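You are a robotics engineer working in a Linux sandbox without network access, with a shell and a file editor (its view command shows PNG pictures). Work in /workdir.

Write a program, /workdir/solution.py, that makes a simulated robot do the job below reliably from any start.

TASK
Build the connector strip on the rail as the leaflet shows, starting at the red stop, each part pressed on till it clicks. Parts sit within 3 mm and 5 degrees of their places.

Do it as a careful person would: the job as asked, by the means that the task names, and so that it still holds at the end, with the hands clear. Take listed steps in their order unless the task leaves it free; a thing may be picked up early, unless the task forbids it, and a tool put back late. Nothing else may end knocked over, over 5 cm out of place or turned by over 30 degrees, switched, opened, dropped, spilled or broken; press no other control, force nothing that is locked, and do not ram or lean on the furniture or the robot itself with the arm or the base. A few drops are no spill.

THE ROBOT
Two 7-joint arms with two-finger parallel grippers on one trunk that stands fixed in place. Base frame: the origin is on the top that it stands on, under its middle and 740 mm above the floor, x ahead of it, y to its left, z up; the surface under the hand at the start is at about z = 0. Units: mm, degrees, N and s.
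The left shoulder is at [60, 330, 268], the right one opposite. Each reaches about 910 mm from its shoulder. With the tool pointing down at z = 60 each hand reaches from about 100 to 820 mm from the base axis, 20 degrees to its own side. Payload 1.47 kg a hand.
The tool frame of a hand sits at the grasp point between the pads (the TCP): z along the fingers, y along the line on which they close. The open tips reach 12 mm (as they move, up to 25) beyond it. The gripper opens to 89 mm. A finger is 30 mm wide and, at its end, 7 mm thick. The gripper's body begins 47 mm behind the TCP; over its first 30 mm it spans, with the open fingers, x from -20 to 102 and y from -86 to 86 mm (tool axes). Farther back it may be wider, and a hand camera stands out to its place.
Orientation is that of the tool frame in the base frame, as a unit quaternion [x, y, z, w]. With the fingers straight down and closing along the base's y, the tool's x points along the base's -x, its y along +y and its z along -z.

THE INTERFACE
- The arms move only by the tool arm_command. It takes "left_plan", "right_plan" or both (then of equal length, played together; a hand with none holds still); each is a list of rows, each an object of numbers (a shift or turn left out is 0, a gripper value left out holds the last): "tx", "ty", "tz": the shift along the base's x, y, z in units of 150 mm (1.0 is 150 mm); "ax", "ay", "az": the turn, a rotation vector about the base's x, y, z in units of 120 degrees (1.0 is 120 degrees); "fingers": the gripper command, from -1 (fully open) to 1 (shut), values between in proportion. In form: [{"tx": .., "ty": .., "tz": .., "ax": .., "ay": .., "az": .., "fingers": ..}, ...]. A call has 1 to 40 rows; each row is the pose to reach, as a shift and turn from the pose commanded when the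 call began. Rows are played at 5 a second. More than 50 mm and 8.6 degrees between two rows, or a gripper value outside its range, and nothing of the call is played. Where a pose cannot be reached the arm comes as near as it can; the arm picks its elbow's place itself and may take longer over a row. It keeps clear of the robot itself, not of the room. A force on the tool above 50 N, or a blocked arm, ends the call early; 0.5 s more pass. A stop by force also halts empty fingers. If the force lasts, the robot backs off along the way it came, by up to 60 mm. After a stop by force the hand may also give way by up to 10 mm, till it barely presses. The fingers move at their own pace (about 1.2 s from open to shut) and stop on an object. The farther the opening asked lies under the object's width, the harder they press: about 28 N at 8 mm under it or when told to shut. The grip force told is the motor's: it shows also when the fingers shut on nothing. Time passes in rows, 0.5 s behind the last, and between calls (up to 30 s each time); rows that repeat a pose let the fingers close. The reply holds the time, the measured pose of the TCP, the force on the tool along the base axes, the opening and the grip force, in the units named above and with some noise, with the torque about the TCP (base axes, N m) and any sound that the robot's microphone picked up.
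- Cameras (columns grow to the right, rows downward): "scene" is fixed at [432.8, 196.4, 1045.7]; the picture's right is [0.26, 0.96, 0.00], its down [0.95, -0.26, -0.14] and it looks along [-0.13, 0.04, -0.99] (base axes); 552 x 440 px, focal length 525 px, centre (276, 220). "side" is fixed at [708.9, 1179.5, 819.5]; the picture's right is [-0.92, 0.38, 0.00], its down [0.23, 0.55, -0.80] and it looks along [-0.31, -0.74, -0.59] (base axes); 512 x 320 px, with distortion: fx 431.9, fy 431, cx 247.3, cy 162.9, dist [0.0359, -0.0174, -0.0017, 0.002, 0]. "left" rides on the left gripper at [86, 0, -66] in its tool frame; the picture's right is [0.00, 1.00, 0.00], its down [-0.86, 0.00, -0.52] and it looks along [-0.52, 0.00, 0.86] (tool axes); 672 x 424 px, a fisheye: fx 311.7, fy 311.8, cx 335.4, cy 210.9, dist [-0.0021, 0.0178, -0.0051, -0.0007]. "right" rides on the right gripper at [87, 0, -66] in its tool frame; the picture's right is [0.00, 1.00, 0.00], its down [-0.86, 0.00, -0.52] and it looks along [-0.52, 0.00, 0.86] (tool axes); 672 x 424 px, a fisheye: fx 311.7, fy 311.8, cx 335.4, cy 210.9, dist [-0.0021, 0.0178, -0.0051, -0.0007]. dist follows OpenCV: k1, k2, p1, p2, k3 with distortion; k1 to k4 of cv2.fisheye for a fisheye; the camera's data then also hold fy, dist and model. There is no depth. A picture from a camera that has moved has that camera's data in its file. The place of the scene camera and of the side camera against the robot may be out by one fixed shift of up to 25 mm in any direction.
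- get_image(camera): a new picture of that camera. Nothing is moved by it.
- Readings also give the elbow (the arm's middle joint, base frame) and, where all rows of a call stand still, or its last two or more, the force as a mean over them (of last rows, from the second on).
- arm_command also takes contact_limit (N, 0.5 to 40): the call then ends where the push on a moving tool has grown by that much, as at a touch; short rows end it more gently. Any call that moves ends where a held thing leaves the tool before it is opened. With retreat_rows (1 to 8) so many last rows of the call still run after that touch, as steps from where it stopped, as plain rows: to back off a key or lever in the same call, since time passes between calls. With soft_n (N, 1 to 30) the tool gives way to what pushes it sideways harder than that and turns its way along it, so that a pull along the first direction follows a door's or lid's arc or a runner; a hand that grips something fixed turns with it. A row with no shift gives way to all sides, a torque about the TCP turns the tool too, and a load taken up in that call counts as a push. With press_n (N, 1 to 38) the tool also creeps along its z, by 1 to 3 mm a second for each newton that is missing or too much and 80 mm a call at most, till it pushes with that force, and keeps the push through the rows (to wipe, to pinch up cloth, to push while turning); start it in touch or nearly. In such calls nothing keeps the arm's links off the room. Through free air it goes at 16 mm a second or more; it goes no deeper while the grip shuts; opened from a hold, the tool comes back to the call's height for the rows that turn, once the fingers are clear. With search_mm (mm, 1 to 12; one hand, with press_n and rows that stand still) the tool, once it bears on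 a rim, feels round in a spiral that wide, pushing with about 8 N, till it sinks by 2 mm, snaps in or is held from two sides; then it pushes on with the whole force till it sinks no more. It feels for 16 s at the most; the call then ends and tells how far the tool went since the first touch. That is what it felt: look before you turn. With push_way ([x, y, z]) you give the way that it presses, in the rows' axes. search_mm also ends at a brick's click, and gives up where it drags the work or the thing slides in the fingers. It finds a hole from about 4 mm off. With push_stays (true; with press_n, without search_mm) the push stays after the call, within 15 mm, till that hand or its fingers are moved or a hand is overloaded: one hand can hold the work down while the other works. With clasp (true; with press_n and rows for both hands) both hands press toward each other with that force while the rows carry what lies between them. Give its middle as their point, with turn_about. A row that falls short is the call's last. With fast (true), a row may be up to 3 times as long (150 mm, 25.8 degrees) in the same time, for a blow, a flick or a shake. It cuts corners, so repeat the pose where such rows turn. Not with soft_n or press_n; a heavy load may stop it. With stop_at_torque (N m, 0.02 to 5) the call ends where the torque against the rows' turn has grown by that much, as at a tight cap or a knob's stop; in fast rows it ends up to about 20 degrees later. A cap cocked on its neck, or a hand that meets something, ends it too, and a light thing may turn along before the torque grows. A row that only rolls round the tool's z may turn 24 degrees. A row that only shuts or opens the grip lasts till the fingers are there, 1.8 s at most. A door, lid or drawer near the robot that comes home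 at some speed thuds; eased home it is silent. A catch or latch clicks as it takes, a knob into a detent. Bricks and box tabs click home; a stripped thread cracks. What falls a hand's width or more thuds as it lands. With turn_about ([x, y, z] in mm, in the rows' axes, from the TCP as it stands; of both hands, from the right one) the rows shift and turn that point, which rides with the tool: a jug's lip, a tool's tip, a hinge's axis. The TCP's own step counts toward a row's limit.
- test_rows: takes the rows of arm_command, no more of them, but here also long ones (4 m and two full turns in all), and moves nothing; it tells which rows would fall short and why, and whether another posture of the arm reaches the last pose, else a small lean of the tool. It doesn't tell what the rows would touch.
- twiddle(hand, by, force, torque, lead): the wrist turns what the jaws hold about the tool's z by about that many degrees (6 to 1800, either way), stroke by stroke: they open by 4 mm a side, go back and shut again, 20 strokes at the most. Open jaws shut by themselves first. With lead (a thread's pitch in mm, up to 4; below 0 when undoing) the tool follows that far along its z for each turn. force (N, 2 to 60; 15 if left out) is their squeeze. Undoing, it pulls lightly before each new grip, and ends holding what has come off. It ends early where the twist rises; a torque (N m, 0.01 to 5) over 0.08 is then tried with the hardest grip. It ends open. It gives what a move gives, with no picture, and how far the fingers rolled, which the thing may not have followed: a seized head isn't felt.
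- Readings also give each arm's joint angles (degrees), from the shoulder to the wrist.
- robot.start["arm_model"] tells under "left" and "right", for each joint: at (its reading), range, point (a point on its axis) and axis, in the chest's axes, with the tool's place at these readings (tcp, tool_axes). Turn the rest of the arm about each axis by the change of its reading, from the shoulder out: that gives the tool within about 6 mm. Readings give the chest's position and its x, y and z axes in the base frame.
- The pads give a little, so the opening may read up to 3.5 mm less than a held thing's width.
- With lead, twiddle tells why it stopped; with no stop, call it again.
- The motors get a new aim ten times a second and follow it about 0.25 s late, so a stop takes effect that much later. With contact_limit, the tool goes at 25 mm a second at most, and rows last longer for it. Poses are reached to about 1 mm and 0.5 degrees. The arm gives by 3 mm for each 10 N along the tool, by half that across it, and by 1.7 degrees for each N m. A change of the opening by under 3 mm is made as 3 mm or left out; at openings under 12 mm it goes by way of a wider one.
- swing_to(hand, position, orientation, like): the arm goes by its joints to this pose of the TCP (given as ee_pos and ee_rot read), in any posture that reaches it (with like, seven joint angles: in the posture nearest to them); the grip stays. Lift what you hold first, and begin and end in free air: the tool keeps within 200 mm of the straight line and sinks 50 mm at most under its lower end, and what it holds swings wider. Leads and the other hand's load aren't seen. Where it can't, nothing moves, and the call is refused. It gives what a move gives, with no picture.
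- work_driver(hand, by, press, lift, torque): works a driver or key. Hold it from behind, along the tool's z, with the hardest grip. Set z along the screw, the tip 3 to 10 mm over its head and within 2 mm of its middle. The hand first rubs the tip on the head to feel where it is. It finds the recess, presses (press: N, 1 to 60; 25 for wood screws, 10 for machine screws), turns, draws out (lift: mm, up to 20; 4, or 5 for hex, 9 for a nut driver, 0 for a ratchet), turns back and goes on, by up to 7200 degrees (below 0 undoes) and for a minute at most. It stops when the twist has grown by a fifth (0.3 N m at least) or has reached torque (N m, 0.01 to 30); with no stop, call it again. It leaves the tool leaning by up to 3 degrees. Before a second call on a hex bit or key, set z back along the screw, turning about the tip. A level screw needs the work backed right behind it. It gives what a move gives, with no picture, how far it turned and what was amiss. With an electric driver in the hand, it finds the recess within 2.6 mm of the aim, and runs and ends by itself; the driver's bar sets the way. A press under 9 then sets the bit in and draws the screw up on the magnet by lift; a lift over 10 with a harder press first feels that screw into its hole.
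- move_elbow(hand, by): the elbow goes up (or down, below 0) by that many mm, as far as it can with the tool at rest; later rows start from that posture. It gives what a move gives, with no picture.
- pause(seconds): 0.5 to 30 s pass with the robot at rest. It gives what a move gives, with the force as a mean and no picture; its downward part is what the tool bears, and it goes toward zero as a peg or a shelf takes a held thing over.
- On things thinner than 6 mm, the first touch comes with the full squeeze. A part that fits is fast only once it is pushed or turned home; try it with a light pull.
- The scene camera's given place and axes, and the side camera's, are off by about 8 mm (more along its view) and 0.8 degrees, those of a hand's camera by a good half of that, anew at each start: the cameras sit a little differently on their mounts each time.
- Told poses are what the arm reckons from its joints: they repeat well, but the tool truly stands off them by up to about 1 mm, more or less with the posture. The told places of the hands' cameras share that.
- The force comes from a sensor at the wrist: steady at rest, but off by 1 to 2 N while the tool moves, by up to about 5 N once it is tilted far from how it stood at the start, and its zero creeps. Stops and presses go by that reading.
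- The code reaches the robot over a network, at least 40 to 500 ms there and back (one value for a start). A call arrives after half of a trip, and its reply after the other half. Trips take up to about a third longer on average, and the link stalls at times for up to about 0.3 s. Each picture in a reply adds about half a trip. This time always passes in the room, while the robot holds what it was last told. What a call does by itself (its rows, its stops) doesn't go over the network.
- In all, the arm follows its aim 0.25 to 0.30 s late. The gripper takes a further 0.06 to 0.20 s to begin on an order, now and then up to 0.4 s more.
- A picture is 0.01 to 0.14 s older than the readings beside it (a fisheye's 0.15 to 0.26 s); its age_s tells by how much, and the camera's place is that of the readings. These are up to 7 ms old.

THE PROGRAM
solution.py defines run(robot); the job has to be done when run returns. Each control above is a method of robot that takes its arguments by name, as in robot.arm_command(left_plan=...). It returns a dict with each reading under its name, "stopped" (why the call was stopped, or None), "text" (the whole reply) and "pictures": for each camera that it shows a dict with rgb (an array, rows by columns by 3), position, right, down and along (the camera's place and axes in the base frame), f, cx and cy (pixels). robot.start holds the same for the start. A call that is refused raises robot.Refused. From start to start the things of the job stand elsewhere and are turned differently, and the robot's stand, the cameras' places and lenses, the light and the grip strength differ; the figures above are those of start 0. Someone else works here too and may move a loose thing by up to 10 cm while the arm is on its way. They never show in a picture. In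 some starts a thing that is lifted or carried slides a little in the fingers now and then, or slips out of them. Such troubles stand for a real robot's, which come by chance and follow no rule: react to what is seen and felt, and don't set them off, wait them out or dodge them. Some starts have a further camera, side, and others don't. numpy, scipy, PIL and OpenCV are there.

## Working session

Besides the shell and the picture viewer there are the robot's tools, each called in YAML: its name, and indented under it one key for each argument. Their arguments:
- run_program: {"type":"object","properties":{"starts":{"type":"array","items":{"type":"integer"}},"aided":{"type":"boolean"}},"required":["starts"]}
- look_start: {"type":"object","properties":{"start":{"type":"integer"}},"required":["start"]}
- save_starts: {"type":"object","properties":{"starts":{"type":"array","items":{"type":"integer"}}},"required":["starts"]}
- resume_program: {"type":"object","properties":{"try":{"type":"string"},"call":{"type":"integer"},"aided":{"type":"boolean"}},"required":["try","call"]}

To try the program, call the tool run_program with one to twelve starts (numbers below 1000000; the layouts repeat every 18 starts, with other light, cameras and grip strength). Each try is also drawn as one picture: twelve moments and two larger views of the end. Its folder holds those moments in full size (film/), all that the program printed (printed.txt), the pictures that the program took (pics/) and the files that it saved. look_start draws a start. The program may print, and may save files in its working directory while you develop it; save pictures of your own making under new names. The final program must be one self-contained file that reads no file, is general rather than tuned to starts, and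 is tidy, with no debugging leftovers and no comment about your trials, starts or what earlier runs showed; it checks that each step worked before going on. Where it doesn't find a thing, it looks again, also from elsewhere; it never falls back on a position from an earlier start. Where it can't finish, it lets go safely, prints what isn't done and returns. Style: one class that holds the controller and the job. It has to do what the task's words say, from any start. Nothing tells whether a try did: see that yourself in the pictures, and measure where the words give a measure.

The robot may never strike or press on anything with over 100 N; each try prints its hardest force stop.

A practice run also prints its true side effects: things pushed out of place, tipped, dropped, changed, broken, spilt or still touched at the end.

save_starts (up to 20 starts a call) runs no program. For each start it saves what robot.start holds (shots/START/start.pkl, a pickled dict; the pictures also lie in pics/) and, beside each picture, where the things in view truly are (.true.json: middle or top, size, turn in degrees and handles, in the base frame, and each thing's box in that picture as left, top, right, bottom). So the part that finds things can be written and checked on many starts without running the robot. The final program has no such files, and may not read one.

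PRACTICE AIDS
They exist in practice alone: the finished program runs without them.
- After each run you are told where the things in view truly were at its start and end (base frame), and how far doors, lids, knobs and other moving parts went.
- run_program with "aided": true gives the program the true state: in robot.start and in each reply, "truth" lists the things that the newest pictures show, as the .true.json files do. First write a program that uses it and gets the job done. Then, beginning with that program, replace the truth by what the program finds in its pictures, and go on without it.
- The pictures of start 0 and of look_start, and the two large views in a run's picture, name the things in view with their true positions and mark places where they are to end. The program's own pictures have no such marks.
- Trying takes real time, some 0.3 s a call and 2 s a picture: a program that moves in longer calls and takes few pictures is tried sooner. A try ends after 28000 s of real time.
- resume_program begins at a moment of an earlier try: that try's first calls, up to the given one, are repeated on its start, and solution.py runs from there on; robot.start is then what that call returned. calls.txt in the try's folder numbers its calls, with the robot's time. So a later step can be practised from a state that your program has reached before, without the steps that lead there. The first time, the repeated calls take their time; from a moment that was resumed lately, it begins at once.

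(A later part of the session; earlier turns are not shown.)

```bash
cd /workdir && wc -l src/*.py dev/*.py && cat src/10_head.py
```

```text
   276 src/10_head.py
   413 src/20_vision.py
    47 src/25_grips.py
   331 src/30_class.py
   268 src/35_look.py
   112 src/40_grasp.py
   288 src/50_handle.py
    54 dev/cam.py
    99 dev/dbg.py
     5 dev/ed.py
    62 dev/ex.py
     6 dev/fm.py
    38 dev/kin.py
    16 dev/lg.py
     4 dev/mk.py
    14 dev/mont.py
    10 dev/pics.py
    23 dev/rec.py
    22 dev/rv.py
    50 dev/sim.py
  2138 total
"""Builds the connector strip of the leaflet on the mounting rail.

Lengths are in mm and poses are 4 x 4 matrices. The rail's frame has x along the rail, away
from the red stop, and z up from the bench. A part's frame has x across its width, y through
its thickness and z up from the tips of its feet or pins.
"""
import itertools
from types import SimpleNamespace as Record

import cv2
import numpy as np
from scipy.optimize import least_squares
from scipy.spatial.transform import Rotation

HANDS = ("left", "right")
FULL_OPENING = 88.8
UP = np.array([0.0, 0.0, 1.0])
HOVER = 75  # the hand comes to every grip from so far above it
GAPE = 12  # the fingers open so much wider than the part
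SHORT_OF_SLOT = 5  # a part is let go so far above its rest in the holder
STIFFNESS = 3.2  # N for each mm that the arm gives along the tool
HARDEST_PRESS = 46  # N

# Balls round the right arm standing straight up: link, place from the shoulder, radius.
ARM_BALLS = np.array([
    (1, 0, 0, -60, 56), (1, 0, 0, 0, 60), (2, 0, 60, 0, 62), (2, 0, 60, 60, 60),
    (2, 0, 48, 115, 58), (2, 0, 10, 160, 58), (3, 0, 0, 205, 55), (3, 22, 0, 252, 56),
    (3, 52, 5, 293, 58), (4, 52, -58, 293, 58), (4, 20, -58, 338, 56), (4, -18, -42, 385, 56),
    (4, -25, 0, 425, 50), (5, -25, 0, 475, 47), (5, -25, -18, 525, 48), (5, -25, -58, 575, 48),
    (5, -25, -62, 635, 52), (6, -25, 0, 635, 52), (6, -62, 0, 640, 50), (6, -101, 0, 640, 52),
    (6, -101, 0, 690, 48), (6, -101, 0, 730, 46)], float)
# Balls round the gripper's body and its camera, in the tool frame.
BODY_BALLS = np.array([
    (0, -20, -120, 43), (0, 20, -120, 43), (0, -32, -90, 32), (0, 0, -90, 34), (0, 32, -90, 32),
    (0, -43, -64, 23), (0, -14, -64, 23), (0, 14, -64, 23), (0, 43, -64, 23),
    (-14, -47, -54, 8), (-14, 47, -54, 8), (14, -47, -54, 8), (14, 47, -54, 8),
    (-49, -9, -86, 7.5), (-49, 9, -86, 7.5), (-35, 0, -104, 22),
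    (88, 0, -70, 27), (66, 0, -98, 18), (46, 0, -122, 18)], float)
JOINT_ROOM = np.radians([[-166, 166], [-106, 108], [-150, 150], [10, 173], [-160, 160],
                         [-86, 166], [-159, 159]])
JOINT_SWEEP = np.array([40, 40, 25, 30, 18, 18, 8])  # checks for each radian of a joint's turn


def mirrored(x0, x1, thickness, z0, z1):
    """Two boxes (x0, x1, y0, y1, z0, z1), one on each side of a part's middle."""
    half = thickness / 2
    return [(x0, x1, -half, half, z0, z1), (-x1, -x0, -half, half, z0, z1)]


def centred(width, thickness, z0, z1):
    """One box on a part's middle."""
    return [(-width / 2, width / 2, -thickness / 2, thickness / 2, z0, z1)]


def shape(colour, boxes, slot=None):
    """A kind of part; its first box is its body. Some have a slot in the holder: its middle
    along the holder, its length and width, and the part's turn in it."""
    boxes = np.array(boxes, float)
    return Record(colour=colour, boxes=boxes, slot=slot, width=2 * boxes[:, 1].max(),
                  thickness=2 * boxes[:, 3].max(), height=boxes[:, 5].max())


TERMINAL = centred(54, 15, 9, 34.3) + centred(34, 15, 34.3, 51) + mirrored(17.9, 27, 15, 0, 9)
CLAMP = centred(50, 12, 9, 28) + centred(34, 12, 28, 44) + mirrored(17.9, 25, 12, 0, 9)
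PARTITION = centred(56, 4, 9, 61) + mirrored(17.9, 28, 4, 0, 9)
LONG_BRIDGE = centred(42.8, 8, 12, 27) + centred(5, 3, 0, 12) + mirrored(12.9, 17.9, 3, 0, 12)
SHORT_BRIDGE = centred(27.4, 8, 12, 27) + mirrored(5.2, 10.2, 3, 0, 12)
TAG = centred(30, 11, 12, 30) + centred(3, 5, 0, 12)
SHAPES = {
    "end clamp": shape("black", CLAMP),
    "phase terminal": shape("pale", TERMINAL),
    "neutral terminal": shape("blue", TERMINAL),
    "earth terminal": shape("green", TERMINAL),
    "partition plate": shape("orange", PARTITION, (-85.8, 5.6, 57.6, -90)),
    "red bridge": shape("red", LONG_BRIDGE, (-30.3, 37.4, 4.6, 0)),
    "blue bridge": shape("blue", SHORT_BRIDGE, (36.3, 22, 4.6, 0)),
    "marker tag": shape("pale", TAG, (88.8, 6.6, 4.6, -90)),
}

# The leaflet's steps: kind, middle along the rail, height of its lowest tips when it is home.
STEPS = [
    ("end clamp", -63.8, 17), ("phase terminal", -49.9, 17), ("phase terminal", -34.5, 17),
    ("phase terminal", -19.1, 17), ("partition plate", -9.2, 17),
    ("neutral terminal", 0.7, 17), ("neutral terminal", 16.1, 17), ("earth terminal", 31.5, 17),
    ("earth terminal", 46.9, 17), ("end clamp", 60.8, 17), ("red bridge", -34.5, 56),
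    ("blue bridge", 8.4, 56), ("marker tag", 60.8, 49)]

# The fixtures, as boxes in their own frames.
PLATE = (-110, 110, -45.8, 40.2, 0, 6)
RAIL = (-70, 92, -17.5, 17.5, 6, 26)
STOP = (-85, -70, -22, 22, 6, 37)
PLATE_SCREWS = np.array([(x, y, 9.0) for x in (-100.2, 100.2) for y in (-35.3, 29.7)])
HOLDER = (-101, 101, -34.5, 34.5, 0, 15)
HOLDER_LUGS = (-114, 114, -9, 9, 0, 5)
SLOT_FLOOR = 3
LEAFLET = (-214, 214, -4, 190, -150, 304)  # leaning back about its front edge
LEAFLET_LEAN = 28
# In the rail's frame: the bench top's edges, and the wall, the rack and the next bench.
BENCH = (-600, 590, -310, 490)
SURROUNDINGS = [(-3000, 3000, 470, 3000, 0, 2000), (-3000, -640, 40, 3000, 0, 2000),
                (610, 3000, 335, 3000, 0, 2000), (680, 3000, -300, 3000, 0, 280)]


def shift(x, y=0.0, z=0.0):
    pose = np.eye(4)
    pose[:3, 3] = x if np.ndim(x) else (x, y, z)
    return pose


def turn(axis, degrees):
    """A turn about "x", "y", "z" or a unit vector."""
    axis = np.eye(3)["xyz".index(axis)] if isinstance(axis, str) else np.asarray(axis)
    pose = np.eye(4)
    pose[:3, :3] = rotations(axis, np.radians(degrees))
    return pose


def rotations(axis, angles):
    cross = np.array([[0, -axis[2], axis[1]], [axis[2], 0, -axis[0]], [-axis[1], axis[0], 0]])
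    angles = np.asarray(angles)[..., None, None]
    return np.eye(3) + np.sin(angles) * cross + (1 - np.cos(angles)) * (cross @ cross)


def frame(x, z, origin=(0, 0, 0)):
    pose = shift(np.asarray(origin, float))
    pose[:3, :3] = np.column_stack([x, np.cross(z, x), z])
    return pose


def carry(pose, points):
    """Points of a frame, or of a stack of frames, in the frame that holds it."""
    points = np.asarray(points, float)
    moved = points @ np.swapaxes(pose[..., :3, :3], -1, -2)
    return moved + (pose[..., :3, 3] if pose.ndim == 2 else pose[..., None, :3, 3])


def difference(start, goal):
    """The shift and the rotation vector (degrees) from one pose to another."""
    rotation = Rotation.from_matrix(goal[:3, :3] @ start[:3, :3].T)
    return goal[:3, 3] - start[:3, 3], rotation.as_rotvec(degrees=True)


def corners(boxes):
    boxes = np.reshape(boxes, (-1, 3, 2))
    picks = np.array(list(itertools.product((0, 1), repeat=3)))
    return boxes[:, np.arange(3), picks]


def solids(boxes, pose=np.eye(4), radius=0.0):
    """Rounded boxes as rows: the map into each box (12), its half sizes (3) and the radius."""
    boxes = np.reshape(boxes, (-1, 3, 2)).astype(float)
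    maps = np.tile(np.linalg.inv(pose)[:3], (len(boxes), 1, 1))
    maps[:, :, 3] -= boxes.mean(2)
    return np.column_stack([maps.reshape(-1, 12), np.ptp(boxes, axis=2) / 2,
                            np.broadcast_to(radius, len(boxes))]).astype(np.float32)


NOTHING = solids(np.zeros((0, 6)))


def distance(points, things):
    """From each point to the nearest of the solids; below zero inside of one."""
    flat = points.reshape(-1, 3).astype(np.float32)
    result = np.empty(len(flat), np.float32)
    for at in range(0, len(flat), 4096):
        chunk = flat[at:at + 4096].T
        out = [np.abs(things[:, 4 * i:4 * i + 3] @ chunk + things[:, 4 * i + 3, None])
               - things[:, 12 + i, None] for i in range(3)]
        inside = np.minimum(np.maximum(np.maximum(out[0], out[1]), out[2]), 0)
        outside = np.sqrt(sum(np.maximum(side, 0) ** 2 for side in out))
        result[at:at + 4096] = (outside + inside - things[:, 15, None]).min(0)
    return result.reshape(points.shape[:-1])


def tip_reach(opening):
    """How far the finger tips stand out beyond the TCP."""
    return np.sqrt(55.0 ** 2 - (opening / 2 - 9) ** 2) - 30


def finger_balls(opening):
    """Balls (x, y, z, radius) that fill both fingers, in the tool frame."""
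    balls = [(x, 3.5, z, 3.5) for x in (-11.5, -4, 4, 11.5) for z in (-3.5, -10.5, -17.5)]
    balls += [(x, y, z, 0) for x in (-15, 0, 15) for y, z in ((0, 0), (7, 0), (0, -12), (9, -20))]
    balls += [(x, 8, z, 9) for x in (-7, 7) for z in (-30, -42)]
    balls += [(0, 16, -58, 18), (0, 24, -76, 19)]
    balls = np.array(balls, float) + (0, opening / 2, tip_reach(opening), 0)
    return np.vstack([balls, balls * (1, -1, 1, 1)])


def make_arm(model, chest, side):
    """An arm's joint axes, tool and balls with all joints at zero; side is 1 for the right."""
    points = np.array(model["point"], float) + chest
    axes = np.array(model["axis"], float)
    axes /= np.linalg.norm(axes, axis=1)[:, None]
    tool = shift(np.array(model["tcp"]) + chest)
    tool[:3, :3] = Rotation.from_matrix(np.transpose(model["tool_axes"])).as_matrix()
    for joint, angle in enumerate(model["at"]):
        back = shift(points[joint]) @ turn(axes[joint], -angle) @ shift(-points[joint])
        points[joint + 1:] = carry(back, points[joint + 1:])
        axes[joint + 1:] = axes[joint + 1:] @ back[:3, :3].T
        tool = back @ tool
    return Record(points=points, axes=axes, tool=tool, shoulder=points[0],
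                  balls=points[0] + ARM_BALLS[:, 1:4] * (1, side, 1))


def link_poses(arm, joints):
    """For rows of joint angles (radians): how each of the seven links has moved from zero."""
    joints = np.atleast_2d(joints)
    poses = np.tile(np.eye(4), (len(joints), 7, 1, 1))
    for joint in range(7):
        rotation = rotations(arm.axes[joint], joints[:, joint])
        poses[:, joint, :3, :3] = rotation
        poses[:, joint, :3, 3] = arm.points[joint] - rotation @ arm.points[joint]
        if joint:
            poses[:, joint] = poses[:, joint - 1] @ poses[:, joint]
    return poses


def tool_poses(arm, joints):
    return link_poses(arm, joints)[:, 6] @ arm.tool


def solve_joints(arm, goals, joints, weights=np.ones(7), rounds=14):
    """Least joint motion from the given rows to the goals, and whether each got there."""
    joints = np.array(np.atleast_2d(joints))
    goals = np.broadcast_to(goals, (len(joints), 4, 4))
    reached, rows = np.zeros(len(joints), bool), np.arange(len(joints))
    for _ in range(rounds):
        links = link_poses(arm, joints[rows])
        tool, goal = links[:, 6] @ arm.tool, goals[rows]
        twist = np.cross(tool[:, :3, :3], goal[:, :3, :3], axis=-2).sum(-1) / 2
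        error = np.hstack([(goal[:, :3, 3] - tool[:, :3, 3]) / 300, twist])
        size = np.linalg.norm(error, axis=1)
        reached[rows] = (size < 1e-3) & ((tool[:, :3, :3] * goal[:, :3, :3]).sum((1, 2)) > 2)
        rows, links, tool, error, size = (a[size > 2e-4] for a in (rows, links, tool, error, size))
        if not len(rows):
            break
        axes = np.einsum("njab,jb->nja", links[..., :3, :3], arm.axes)
        points = np.einsum("njab,jb->nja", links[..., :3, :3], arm.points) + links[..., :3, 3]
        levers = np.cross(axes, tool[:, None, :3, 3] - points) / 300
        columns = np.concatenate([levers, axes], 2) * weights[:, None]
        normal = np.swapaxes(columns, 1, 2) @ columns + 2e-4 * np.eye(6)
        error *= np.minimum(1, 0.35 / size)[:, None]
        joints[rows] += weights * (columns @ np.linalg.solve(normal, error[..., None]))[..., 0]
    return joints, reached


def postures(arm, goals, swivels):
    """Joint rows that reach the goals, by swivel (third joint) and wrist side; and their goals."""
    index, swivel, wrist = (a.ravel() for a in np.meshgrid(
        np.arange(len(goals)), np.radians(swivels), (1, -1), indexing="ij"))
    goals, side = goals[index], arm.axes[0, 2]
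    out = goals[:, :3, 3] - 246 * goals[:, :3, 2] - arm.shoulder
    level = np.maximum(np.hypot(out[:, 0], out[:, 1]) - 50 * np.abs(goals[:, 2, 2]), 60)
    span = np.clip(np.hypot(level, out[:, 2]), 130, 635)
    upper, fore = 297.7, 351.2
    joints = np.zeros((len(goals), 7))
    joints[:, 1] = (np.arctan2(level, out[:, 2]) - 0.177
                    - np.arccos((upper ** 2 + span ** 2 - fore ** 2) / (2 * upper * span)))
    joints[:, 2] = swivel
    joints[:, 3] = 0.4 + np.arccos((span ** 2 - upper ** 2 - fore ** 2) / (2 * upper * fore))
    centre = carry(link_poses(arm, joints)[:, 3], arm.points[5:6])[:, 0] - arm.shoulder
    joints[:, 0] = side * (np.arctan2(out[:, 1], out[:, 0]) - np.arctan2(centre[:, 1], centre[:, 0]))
    rest = np.swapaxes(link_poses(arm, joints)[:, 3, :3, :3], 1, 2) @ goals[:, :3, :3] @ arm.tool[:3, :3].T
    joints[:, 4] = side * np.arctan2(wrist * rest[:, 1, 2], wrist * rest[:, 0, 2])
    joints[:, 5] = arm.axes[5, 1] * wrist * np.arccos(np.clip(rest[:, 2, 2], -1, 1))
    joints[:, 6] = side * np.arctan2(wrist * rest[:, 2, 1], -wrist * rest[:, 2, 0])
    keep = (np.linalg.norm(out, axis=1) < 740) & (joints[:, 5] > JOINT_ROOM[5, 0] - 0.4)
    joints, reached = solve_joints(arm, goals[keep], joints[keep], np.array([1, 1, 0, 1, 1, 1, 1.0]))
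    joints = (joints + np.pi) % (2 * np.pi) - np.pi
    reached &= within_limits(joints)
    return joints[reached], index[keep][reached]


def within_limits(joints):
    return ((joints > JOINT_ROOM[:, 0]) & (joints < JOINT_ROOM[:, 1])).all(-1)
```

```bash
cd /workdir && cat src/20_vision.py src/25_grips.py
```

```text
# Colours as (log red/green, log blue/green). Neutral is split by brightness into pale and black.
TINTS = {"mat": (-1.05, -0.25), "pale": (0, 0), "blue": (-1.0, 0.6), "green": (-0.85, -1.2),
         "yellow": (0.1, -1.4), "orange": (0.7, -1.6), "copper": (0.65, -0.65), "red": (1.4, 0)}
COLOURS = list(TINTS) + ["black", "hidden"]
HIDDEN = COLOURS.index("hidden")
# What else shows on a part beside its own colour: pins, labels, shade.
ALSO = {"black": [], "pale": [], "blue": ["copper", "orange", "yellow"], "green": ["yellow"],
        "orange": ["copper", "yellow"], "red": ["copper", "orange", "yellow"]}


def make_view(picture, mount=np.eye(4)):
    """A picture with its camera, and for each pixel how much it looks like each colour."""
    told = shift(np.array(picture["position"], float))
    told[:3, :3] = Rotation.from_matrix(
        np.column_stack([picture["right"], picture["down"], picture["along"]])).as_matrix()
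    rgb = np.asarray(picture["rgb"])[..., :3].astype(np.float32)
    logs = np.log(cv2.GaussianBlur(rgb, (0, 0), 0.6) + 8)
    warm, cold = logs[..., 0] - logs[..., 1], logs[..., 2] - logs[..., 1]
    gaps = np.array([(warm - a) ** 2 + (cold - b) ** 2 for a, b in TINTS.values()])
    shares = np.exp(np.maximum((gaps.min(0) - gaps) * 4, -30))
    shares /= shares.sum(0)
    mat = shares[0] > 0.9
    level = np.percentile(logs[..., 1][mat], 60) if mat.sum() > 500 else 4.7
    dark = 1 / (1 + np.exp((logs[..., 1] - level + 0.55) * 10))
    shares = np.concatenate([shares, (shares[1] * dark)[None]])
    shares[1] *= 1 - dark
    return Record(told=told, pose=told @ mount, rgb=rgb, shares=shares,
                  labels=shares.argmax(0).astype(np.uint8),
                  focal=np.array([picture["f"], picture.get("fy", picture["f"])], float),
                  centre=np.array([picture["cx"], picture["cy"]], float),
                  dist=np.r_[picture.get("dist", []), np.zeros(5)],
                  fisheye=picture.get("model") == "fisheye", screens=NOTHING)


def project(view, points, pose=None):
    """Pixels of points in the base frame; far outside the picture for those behind the lens."""
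    pose = view.pose if pose is None else pose
    local = (points - pose[:3, 3]) @ pose[:3, :3]
    k, side = view.dist, np.hypot(local[..., 0], local[..., 1]) + 1e-9
    angle = np.arctan2(side, local[..., 2])
    if view.fisheye:
        square = angle ** 2
        radius = angle * (1 + square * (k[0] + square * (k[1] + square * (k[2] + square * k[3]))))
    else:
        radius = np.tan(np.minimum(angle, 0.8))
        radius = radius * (1 + radius ** 2 * (k[0] + radius ** 2 * k[1]))
    radius = np.where(angle < (1.4 if view.fisheye else 0.8), radius, 5.0)
    return view.centre + view.focal * local[..., :2] * (radius / side)[..., None]


def rays(view, pixels):
    """Unit directions in the base frame through pixels."""
    plane = (np.asarray(pixels, float) - view.centre) / view.focal
    seen, k = np.linalg.norm(plane, axis=-1) + 1e-9, view.dist
    true = seen
    for _ in range(3):
        square = true ** 2
        true = seen / (1 + square * (k[0] + square * (k[1] + view.fisheye * square * (k[2] + square * k[3]))))
    angle = true if view.fisheye else np.arctan(true)
    local = np.concatenate([plane * (np.sin(angle) / seen)[..., None], np.cos(angle)[..., None]], -1)
    return local @ view.pose[:3, :3].T


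def on_level(view, pixels, height):
    """Where the rays through pixels come down to a height."""
    ways = rays(view, pixels)
    return view.pose[:3, 3] + ways * ((height - view.pose[2, 3]) / np.minimum(ways[..., 2], -0.02))[..., None]


def in_picture(view, pixels, border=2):
    inside = ((pixels > border) & (pixels < np.array(view.labels.shape[::-1]) - 1 - border)).all(-1)
    return inside & (np.linalg.norm((pixels - view.centre) / view.focal, axis=-1) < 1.02)


def labels_at(view, points):
    pixels = project(view, points)
    inside = in_picture(view, pixels)
    pixels = np.rint(pixels * inside[..., None]).astype(int)
    return np.where(inside, view.labels[pixels[..., 1], pixels[..., 0]], HIDDEN)


def sample(image, pixels):
    pixels = pixels.astype(np.float32)
    return cv2.remap(image, pixels[..., 0], pixels[..., 1], cv2.INTER_LINEAR,
                     borderMode=cv2.BORDER_REPLICATE)


def blocked(eye, points, things, margin=0.0):
    """Whether the line from the eye to each point passes through one of the solids."""
    ways = (np.reshape(points, (-1, 3)) - eye).T.astype(np.float32)
    hit = np.zeros(ways.shape[1], bool)
    for thing in things:
        into, half, radius = thing[:12].reshape(3, 4), thing[12:15, None], thing[15]
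        index = np.flatnonzero(~hit)
        start = (into[:, :3] @ eye + into[:, 3]).astype(np.float32)[:, None]
        way = into[:, :3] @ ways[:, index] + 1e-9
        middle, span = -start / way, (half + radius + margin) / np.abs(way)
        enter, leave = np.maximum((middle - span).max(0), 0), np.minimum((middle + span).min(0), 1)
        inside = enter < leave
        index, way, at = index[inside], way[:, inside], (enter + leave)[inside] / 2
        if radius:
            for _ in range(3):
                core = np.clip(start + way * at, -half, half)
                at = np.clip(((core - start) * way).sum(0) / (way * way).sum(0), 0, 1)
            index = index[np.linalg.norm(start + way * at - core, axis=0) < radius + margin]
        hit[index] = True
    return hit.reshape(np.shape(points)[:-1])


def hide(view, things, colours=None, margin=0.0):
    """Marks what shows the solids instead of the bench as hidden, in these colours or in all."""
    chosen = [COLOURS.index(name) for name in colours or COLOURS[1:-1]]
    rows, columns = np.nonzero(np.isin(view.labels, chosen))
    points = on_level(view, np.column_stack([columns, rows]), 0)
    hit = blocked(view.pose[:3, 3], points, things, margin)
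    view.labels[rows[hit], columns[hit]] = HIDDEN


def patch(x0, x1, y0, y1, z, spacing):
    """Points spread over a level rectangle."""
    xs, ys = (np.linspace(a, b, int((b - a) / spacing) + 1 + (b > a)) for a, b in ((x0, x1), (y0, y1)))
    return np.array([(x, y, z) for x in xs for y in ys], float)


def rim(x0, x1, y0, y1, z, out, spacing):
    """Points along a level rectangle's edge, by out outside of it."""
    sides = [(x0, x1, y0 - out, y0 - out), (x0, x1, y1 + out, y1 + out),
             (x0 - out, x0 - out, y0, y1), (x1 + out, x1 + out, y0, y1)]
    return np.vstack([patch(*side, z, spacing) for side in sides])


def looks_of_fixtures():
    """For each fixture: groups of points on and round it, and the colours that they show."""
    neutral, face = ("pale", "black"), turn("x", 90 - LEAFLET_LEAN)
    print_colours = [name for name in COLOURS[1:-1]]
    return {
        "rail": [(rim(*PLATE[:4], 6, -3, 30), neutral), (rim(*PLATE[:4], 0, 6, 30), ("mat",)),
                 (patch(-82, -73, -16, 16, 37, 12), ("red",)),
                 (patch(-70, 70, -38, -38, 6, 20), ("pale",)),
                 (patch(-60, 85, 33, 33, 6, 20), ("black",))],
        "holder": [(rim(*HOLDER[:4], 15, -3, 25), ("pale", "orange")),
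                   (rim(*HOLDER[:4], 8, 12, 25), ("mat",)),
                   (patch(-70, 90, -20, 20, 15, 20), ("pale",))],
        "leaflet": [(carry(face, patch(-190, 190, 25, 280, 0, 65)), print_colours),
                    (carry(face, patch(-200, 200, 7, 7, 0, 30)), ("pale",)),
                    (carry(face, patch(-203, 203, 10, 120, 0, 28)[np.r_[:5, -5:0]]), ("pale",)),
                    (patch(-200, 200, -8, -8, 0, 30), ("mat",)),
                    (carry(face, patch(-220, 220, 5, 45, 0, 12)[np.r_[:5, -5:0]]), ("mat",))]}


def locate(views, groups, around, spread, random):
    """The level pose near a guess at which a fixture's points best show their colours, and
    the share of them that do. The spread is in x, y and degrees of the guess's frame."""
    points = np.vstack([group for group, _ in groups])
    table = np.vstack([np.tile([(name in colours) - 0.7 * (name not in colours) for name in COLOURS],
                               (len(group), 1)) / len(group) / len(groups) for group, colours in groups])
    table[:, HIDDEN] = 0

    def poses(rows):
        stack = np.tile(np.eye(4), (len(rows), 1, 1))
        stack[:, :3, :3], stack[:, :2, 3] = rotations(UP, np.radians(rows[:, 2])), rows[:, :2]
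        return around @ stack

    def scores(rows):
        total = seen = 0
        for view in views:
            labels = labels_at(view, carry(poses(rows), points))
            total = total + table[np.arange(len(points)), labels]
            seen = seen + (labels != HIDDEN)
        return (total / np.maximum(seen, 1)).sum(1)

    rows = random.uniform(-1, 1, (int(np.clip(np.prod(spread) / 1200, 1500, 40000)), 3)) * spread
    for size in (14, 9, 6, 4, 2.5, 1.5, 1):
        marks = np.concatenate([scores(rows[at:at + 2000]) for at in range(0, len(rows), 2000)])
        best = rows[np.argsort(-marks)[:int(8 + size * 6)]]
        rows = np.vstack([best, np.repeat(best, 14, 0)
                          + random.normal(0, size, (14 * len(best), 3)) * (1, 1, 0.5)])
    return poses(np.median(best, 0)[None])[0], marks.max()


MARK_PITCH = 0.25


def mark_grid(half_x, half_y):
    """Points of a level plane round its origin, as fine as marks are sought."""
    xs, ys = (np.arange(-count, count + 1) * MARK_PITCH
              for count in np.rint(np.array([half_x, half_y]) / MARK_PITCH))
    return np.stack([*np.meshgrid(xs, ys), np.zeros((len(ys), len(xs)))], -1)


def screw_mark():
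    radius = np.linalg.norm(mark_grid(7, 7), axis=-1)
    return (radius < 4.5) - 0.4 * (radius < 1.6)


def slot_mark(length, width):
    return -1.0 * (np.abs(mark_grid(length / 2 + 4, width / 2 + 4)) < (length / 2, width / 2, 1)).all(-1)


def find_mark(view, pose, mark, within):
    """The point of a plane, near its origin, at which a pattern of light and dark shows; or None."""
    half = np.array(mark.shape[::-1]) // 2
    grid = carry(pose, mark_grid(*(half * MARK_PITCH + within)))
    if not in_picture(view, project(view, pose[:3, 3]), 14):
        return None
    match = cv2.matchTemplate(sample(view.rgb[..., 0], project(view, grid)),
                              cv2.GaussianBlur(mark.astype(np.float32), (0, 0), 2), cv2.TM_CCOEFF_NORMED)
    row, column = np.unravel_index(match.argmax(), match.shape)
    if match.max() < 0.7 or min(row, column) == 0 or max(row, column) == len(match) - 1:
        return None
    fine = [(a - c) / (a - 2 * b + c) / 2
            for a, b, c in (match[row, column - 1:column + 2], match[row - 1:row + 2, column])]
    return grid[row + half[1], column + half[0]] + pose[:3, :2] @ fine * MARK_PITCH


def find_slots(view, holder):
    """The holder's exact pose from its empty slots, or None."""
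    for pose in (holder, holder @ turn("z", 180)):
        slots = [SHAPES[kind].slot for kind in ("red bridge", "blue bridge", "marker tag")]
        found = [(along, find_mark(view, pose @ shift(along, 0, HOLDER[5]), slot_mark(length, width), 12))
                 for along, length, width, _ in slots]
        found = [(along, point) for along, point in found if point is not None]
        if len(found) >= 2:
            alongs, points = map(np.array, zip(*found))
            way = np.polyfit(alongs, points, 1)[0]
            if abs(np.linalg.norm(way) - 1) < 0.025:
                way /= np.linalg.norm(way)
                return frame(way, UP, points.mean(0) - way * alongs.mean() - UP * HOLDER[5])
    return None


def nudge(values):
    """The pose of a small shift (mm) and turn (degrees)."""
    pose = shift(np.asarray(values[:3], float))
    pose[:3, :3] = Rotation.from_rotvec(values[3:], degrees=True).as_matrix()
    return pose


def adjust_mount(views, rail, random):
    """The camera's offset on its mount and the rail's pose that fit the plate's screws in all
    views; also the number of screws that were used and their mean miss in pixels."""
    guesses = [locate([view], looks_of_fixtures()["rail"], rail, (25, 25, 5), random)[0] for view in views]
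    values, within = np.zeros(10), 9

    def poses(values):
        return nudge(values[:6]), rail @ nudge(np.r_[values[6:9], 0, 0, values[9]])

    def misses(values):
        mount, plate = poses(values)
        screws = carry(plate, PLATE_SCREWS)
        return np.concatenate([project(view, screws[at], view.told @ mount) - pixel
                               for view, at, pixel in seen] + [values[:6] / (20, 20, 20, 4, 4, 4), [plate[2, 3]]])

    for _ in range(2):
        seen = [(view, at, find_mark(view, guess @ shift(screw), screw_mark(), within))
                for view, guess in zip(views, guesses) for at, screw in enumerate(PLATE_SCREWS)]
        seen = [(view, at, project(view, point)) for view, at, point in seen if point is not None]
        if len(seen) < 10:
            return np.eye(4), rail, 0, 0.0
        result = least_squares(misses, values, loss="cauchy")
        values, within = result.x, 3
        guesses = [view.pose @ np.linalg.inv(view.told @ poses(values)[0]) @ poses(values)[1] for view in views]
    errors = np.linalg.norm(result.fun[:-7].reshape(-1, 2), axis=1)
    return *poses(values), (errors < 2).sum(), np.minimum(errors, 2).mean()


def edge_points(boxes):
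    """Points along the boxes' edges, and the normals of the two faces that meet there."""
    rows = []
    for box in np.reshape(boxes, (-1, 3, 2)):
        for along, first_end, second_end in itertools.product(range(3), (0, 1), (0, 1)):
            first, second = (along + 1) % 3, (along + 2) % 3
            low, high = box[along]
            for at in np.linspace(low + 1, high - 1, int((high - low) / 2)):
                row = np.zeros((3, 3))
                row[0, [along, first, second]] = at, box[first, first_end], box[second, second_end]
                row[1, first], row[2, second] = 2 * first_end - 1, 2 * second_end - 1
                rows.append(row)
    return np.swapaxes(rows, 0, 1)


EDGES = {kind: edge_points(form.boxes) for kind, form in SHAPES.items()}


def outline(view, kind, pose):
    """Points of the part on its outline in this view, and the outward normals in the picture."""
    points, first, second = EDGES[kind]
    eye = carry(np.linalg.inv(pose), view.pose[:3, 3])
    toward = eye - points
    edge = ((toward * first).sum(1) > 0) != ((toward * second).sum(1) > 0)
    points, toward, along = points[edge], toward[edge], np.cross(first, second)[edge]
    out = np.cross(along, toward)
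    out *= (np.sign((out * (first + second)[edge]).sum(1)) / np.linalg.norm(out, axis=1))[:, None]
    keep = ~blocked(eye, eye + 2 * (points + 0.8 * out - eye), solids(SHAPES[kind].boxes))
    pixels = project(view, carry(pose, points))
    keep &= in_picture(view, pixels, 4)
    keep &= ~blocked(view.pose[:3, 3], carry(pose, points + 0.8 * out), view.screens)
    tangents = (project(view, carry(pose, points + along)) - pixels)[:, ::-1] * (1, -1)
    outward = ((project(view, carry(pose, points + out)) - pixels) * tangents).sum(1)
    normals = tangents * (np.sign(outward) / (np.linalg.norm(tangents, axis=1) + 1e-9))[:, None]
    return points[keep], normals[keep]


def own_colours(kind):
    colour = SHAPES[kind].colour
    return [COLOURS.index(name) for name in [colour] + ALSO[colour]]


def likeness(view, kind):
    """A picture that falls off across the outline of a part of this kind."""
    if SHAPES[kind].colour == "black":
        return -1.5 * np.log(cv2.GaussianBlur(view.rgb[..., 1], (0, 0), 0.6) + 20)
    return 0.7 * view.shares[own_colours(kind)].sum(0) + 0.5 * (1 - view.shares[0])


def fit(views, kind, pose, freedom, axes=np.eye(4), reach=6.0):
    """Moves a part's outline onto the edges of its colour. The freedom says how far it may be
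    off along and about the given axes (mm, degrees), the reach how far edges are sought (mm).
    Returns the pose and the share of the outline that lies on an edge."""
    pivot = frame(axes[:3, 0], axes[:3, 2], carry(pose, (0, 0, SHAPES[kind].height / 2)))
    within = np.linalg.inv(pivot) @ pose
    images = [likeness(view, kind) for view in views]
    values, support = np.zeros(7), 0.0
    prior = np.diag(1 / np.maximum(np.r_[freedom, 0.5], 1e-3) ** 2)
    for window in reach * np.array([1, 1, 0.7, 0.5, 0.35, 0.25, 0.2, 0.2]):
        poses = [pivot @ nudge(values[:6] + 0.1 * step) @ within for step in np.eye(7)[:, :6]]
        slopes, misses, weights = [], [], []
        for view, image in zip(views, images):
            points, normals = outline(view, kind, poses[6])
            if len(points) < 8:
                continue
            pixels = project(view, carry(np.array(poses), points))
            scale = view.focal[0] / np.linalg.norm(pivot[:3, 3] - view.pose[:3, 3])
            limit = max(2.0, window * scale)
            steps = np.arange(-np.ceil(limit) - 2, np.ceil(limit) + 2.1, 0.5)
            profile = sample(image, pixels[6][:, None] + steps[:, None] * normals[:, None])
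            drops = sum(profile[:, 4 - at:-4 - at] - np.roll(profile, -at, 1)[:, 4:-4]
                        for at in (1, 2, 3, 4)) / 4
            best = (drops * np.exp(-0.5 * (steps[4:-4] / limit) ** 2)).argmax(1)
            near = best[:, None] + np.arange(9)
            falls = np.maximum(-np.diff(np.take_along_axis(profile, near, 1)), 0) + 1e-6
            misses.append((falls * (steps[near[:, :-1]] + 0.25)).sum(1) / falls.sum(1) - values[6])
            slopes.append(np.column_stack([((pixels[:6] - pixels[6]) * normals).sum(2).T / 0.1,
                                           np.ones(len(points))]))
            strong = np.clip(drops[np.arange(len(best)), best] * 2.5 - 0.5, 0, 1)
            weights.append(strong / (1 + (misses[-1] / (0.4 * limit)) ** 2) ** 2)
        if not slopes:
            return pose, 0.0
        slopes, misses, weights = np.vstack(slopes), np.hstack(misses), np.hstack(weights)
        support = np.mean((weights > 0.15) & (np.abs(misses) < 1.2))
        weighted = slopes.T * weights * 0.5
        values += np.linalg.solve(weighted @ slopes + prior, weighted @ misses - prior @ values)
    return pivot @ nudge(values[:6]) @ within, support


def silhouette(view, kind, pose, origin=(0, 0), size=None):
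    """The part's mask in the picture, or in a window of it."""
    mask = np.zeros(size or view.labels.shape, np.uint8)
    for pixels in project(view, carry(pose, corners(SHAPES[kind].boxes))):
        cv2.fillConvexPoly(mask, cv2.convexHull(np.rint((pixels - origin) * 8).astype(np.int32)),
                           1, shift=3)
    return mask > 0


def resting_poses(kind):
    """How a part can lie or stand on the bench, with its middle over the origin: flat first."""
    form = SHAPES[kind]
    turns = [turn("x", 90), turn("y", 90), turn("x", 180)]
    turns += [np.eye(4)] * (form.slot is None)
    poses = []
    for pose in turns:
        points = carry(pose, corners(form.boxes).reshape(-1, 3))
        middle = (points.min(0) + points.max(0)) / 2
        poses.append(shift(-middle[0], -middle[1], -points[:, 2].min()) @ pose)
    return poses


def middle_of(part):
    return carry(part.pose, (0, 0, SHAPES[part.kind].height / 2))


def match_blob(view, blob, kinds, floor=0.0):
    """The kind and resting pose that best cover a blob of pixels, and how well (0 to 1)."""
    rows, columns = np.nonzero(blob)
    centre = np.array([columns.mean(), rows.mean()])
    origin = np.maximum([columns.min() - 25, rows.min() - 25], 0)
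    window = np.s_[origin[1]:rows.max() + 26, origin[0]:columns.max() + 26]
    blob, shown = blob[window], view.labels[window] != HIDDEN
    places = np.stack(np.meshgrid(*map(np.arange, blob.shape[::-1])), -1) + origin

    def overlap(kind, pose):
        mask = silhouette(view, kind, pose, origin, blob.shape)
        return (mask & blob).sum() / (((mask & shown) | blob).sum() + 0.3 * (mask & ~shown).sum())

    guesses = []
    for kind in kinds:
        for way, rest in enumerate(resting_poses(kind)):
            spot = on_level(view, centre, floor + middle_of(Record(kind=kind, pose=rest))[2])
            for yaw in range(0, 180 if way > 1 else 360, 15):
                pose = shift(spot[0], spot[1], floor) @ turn("z", yaw) @ rest
                mask = silhouette(view, kind, pose, origin, blob.shape) & shown
                if mask.any():
                    pose = shift(spot - on_level(view, places[mask].mean(0), spot[2])) @ pose
                    guesses.append((overlap(kind, pose) - 0.03 * (way > 0), way, kind, pose))
    guesses.sort(key=lambda guess: -guess[0])
    results = []
    for _, way, kind, pose in guesses[:6]:
        pose, support = fit([view], kind, pose, (8, 8, 0, 0, 0, 15))
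        mark = 0.65 * overlap(kind, pose) + 0.35 * support - 0.03 * (way > 0)
        results.append(Record(kind=kind, pose=pose, mark=mark))
    return max(results, key=lambda part: part.mark, default=None)


def seating_grips(kind):
    """The upright grips with which a part is pressed home, with the camera on either side.
    The fingers keep off the neighbour, which is toward the part's -y, or a bridge's -x."""
    form = SHAPES[kind]
    beside = (0, 16.6 - form.thickness / 2)
    if "bridge" in kind:
        across, width, spot = (1, 0, 0), form.thickness, (max(0, 17.5 - form.width / 2), 0, 15)
    elif kind == "partition plate":
        across, width, spot = (0, 1, 0), form.width, (0, 0, 42)
    elif kind == "marker tag":
        across, width, spot = (0, 1, 0), form.width, (*beside, 15)
    else:
        across, width, spot = (0, 1, 0), 2 * form.boxes[1, 1], (*beside, form.boxes[1, 4] + 1.3)
    return [Record(tool=frame(side * np.array(across), -UP, spot) @ shift(0, 0, -tip_reach(width)),
                   width=width, cost=0.0) for side in (1, -1)]


def handling_grips(kind):
    """Grips on a part's edges that keep the fingers just off the bench when it lies on its -y
    face. Those that lean toward its head also let it be stood up."""
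    form = SHAPES[kind]
    body, half = form.boxes[0], form.thickness / 2
    pinned = form.slot is not None and kind != "partition plate"
    low = 0 if pinned else body[4]
    choices = [(turn("x", -lean) @ frame((0, side, 0), -UP), 0, form.width, lean)
               for lean in (20, 25, 30, 45, 60, 75, 90, 105, 120, 135) for side in (1, -1)]
    choices += [(turn("z", tilt) @ frame((side, 0, 0), (0, -1, 0)), 2, form.height - low, 90 - abs(tilt))
                for tilt in (0, 15, -15, 30, -30, 45, -45) for side in (1, -1)]
    grips = []
    for (tool, axis, width, lean), lift in itertools.product(choices, (0, 3)):
        pad = carry(tool, patch(0, 22, -15, 15, 0, 1)[:, [1, 2, 0]] + (0, 0, tip_reach(width) - 22))
        place = np.array([0, min(1.6, 0.6 * half) + lift - half - pad[:, 1].min(), 0])
        touching = pad[pad[:, 1] + place[1] < half]
        if not len(touching):
            continue
        place[0] = -touching[:, 0].mean()
        place[2] = (body[4:].mean() - touching[:, 2].mean() if axis == 0 else (form.height + low) / 2)
        if axis == 0 and lean <= 60:
            place[2] = max(place[2], (8 if pinned else 14 if form.slot else 2.5) - pad[:, 2].min())
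        area = (touching[:, 2] + place[2] < body[5]).sum() if axis == 0 else len(touching)
        if area > min(25, form.thickness * 2):
            stands = axis == 0 and lean < 90 and not lift and tool[1, 0] > 0
            grips.append(Record(tool=shift(place) @ tool, width=width, stands=stands,
                                cost=0.3 * lift + (axis == 2) * 1.0 + 20 / area))
    return grips
```

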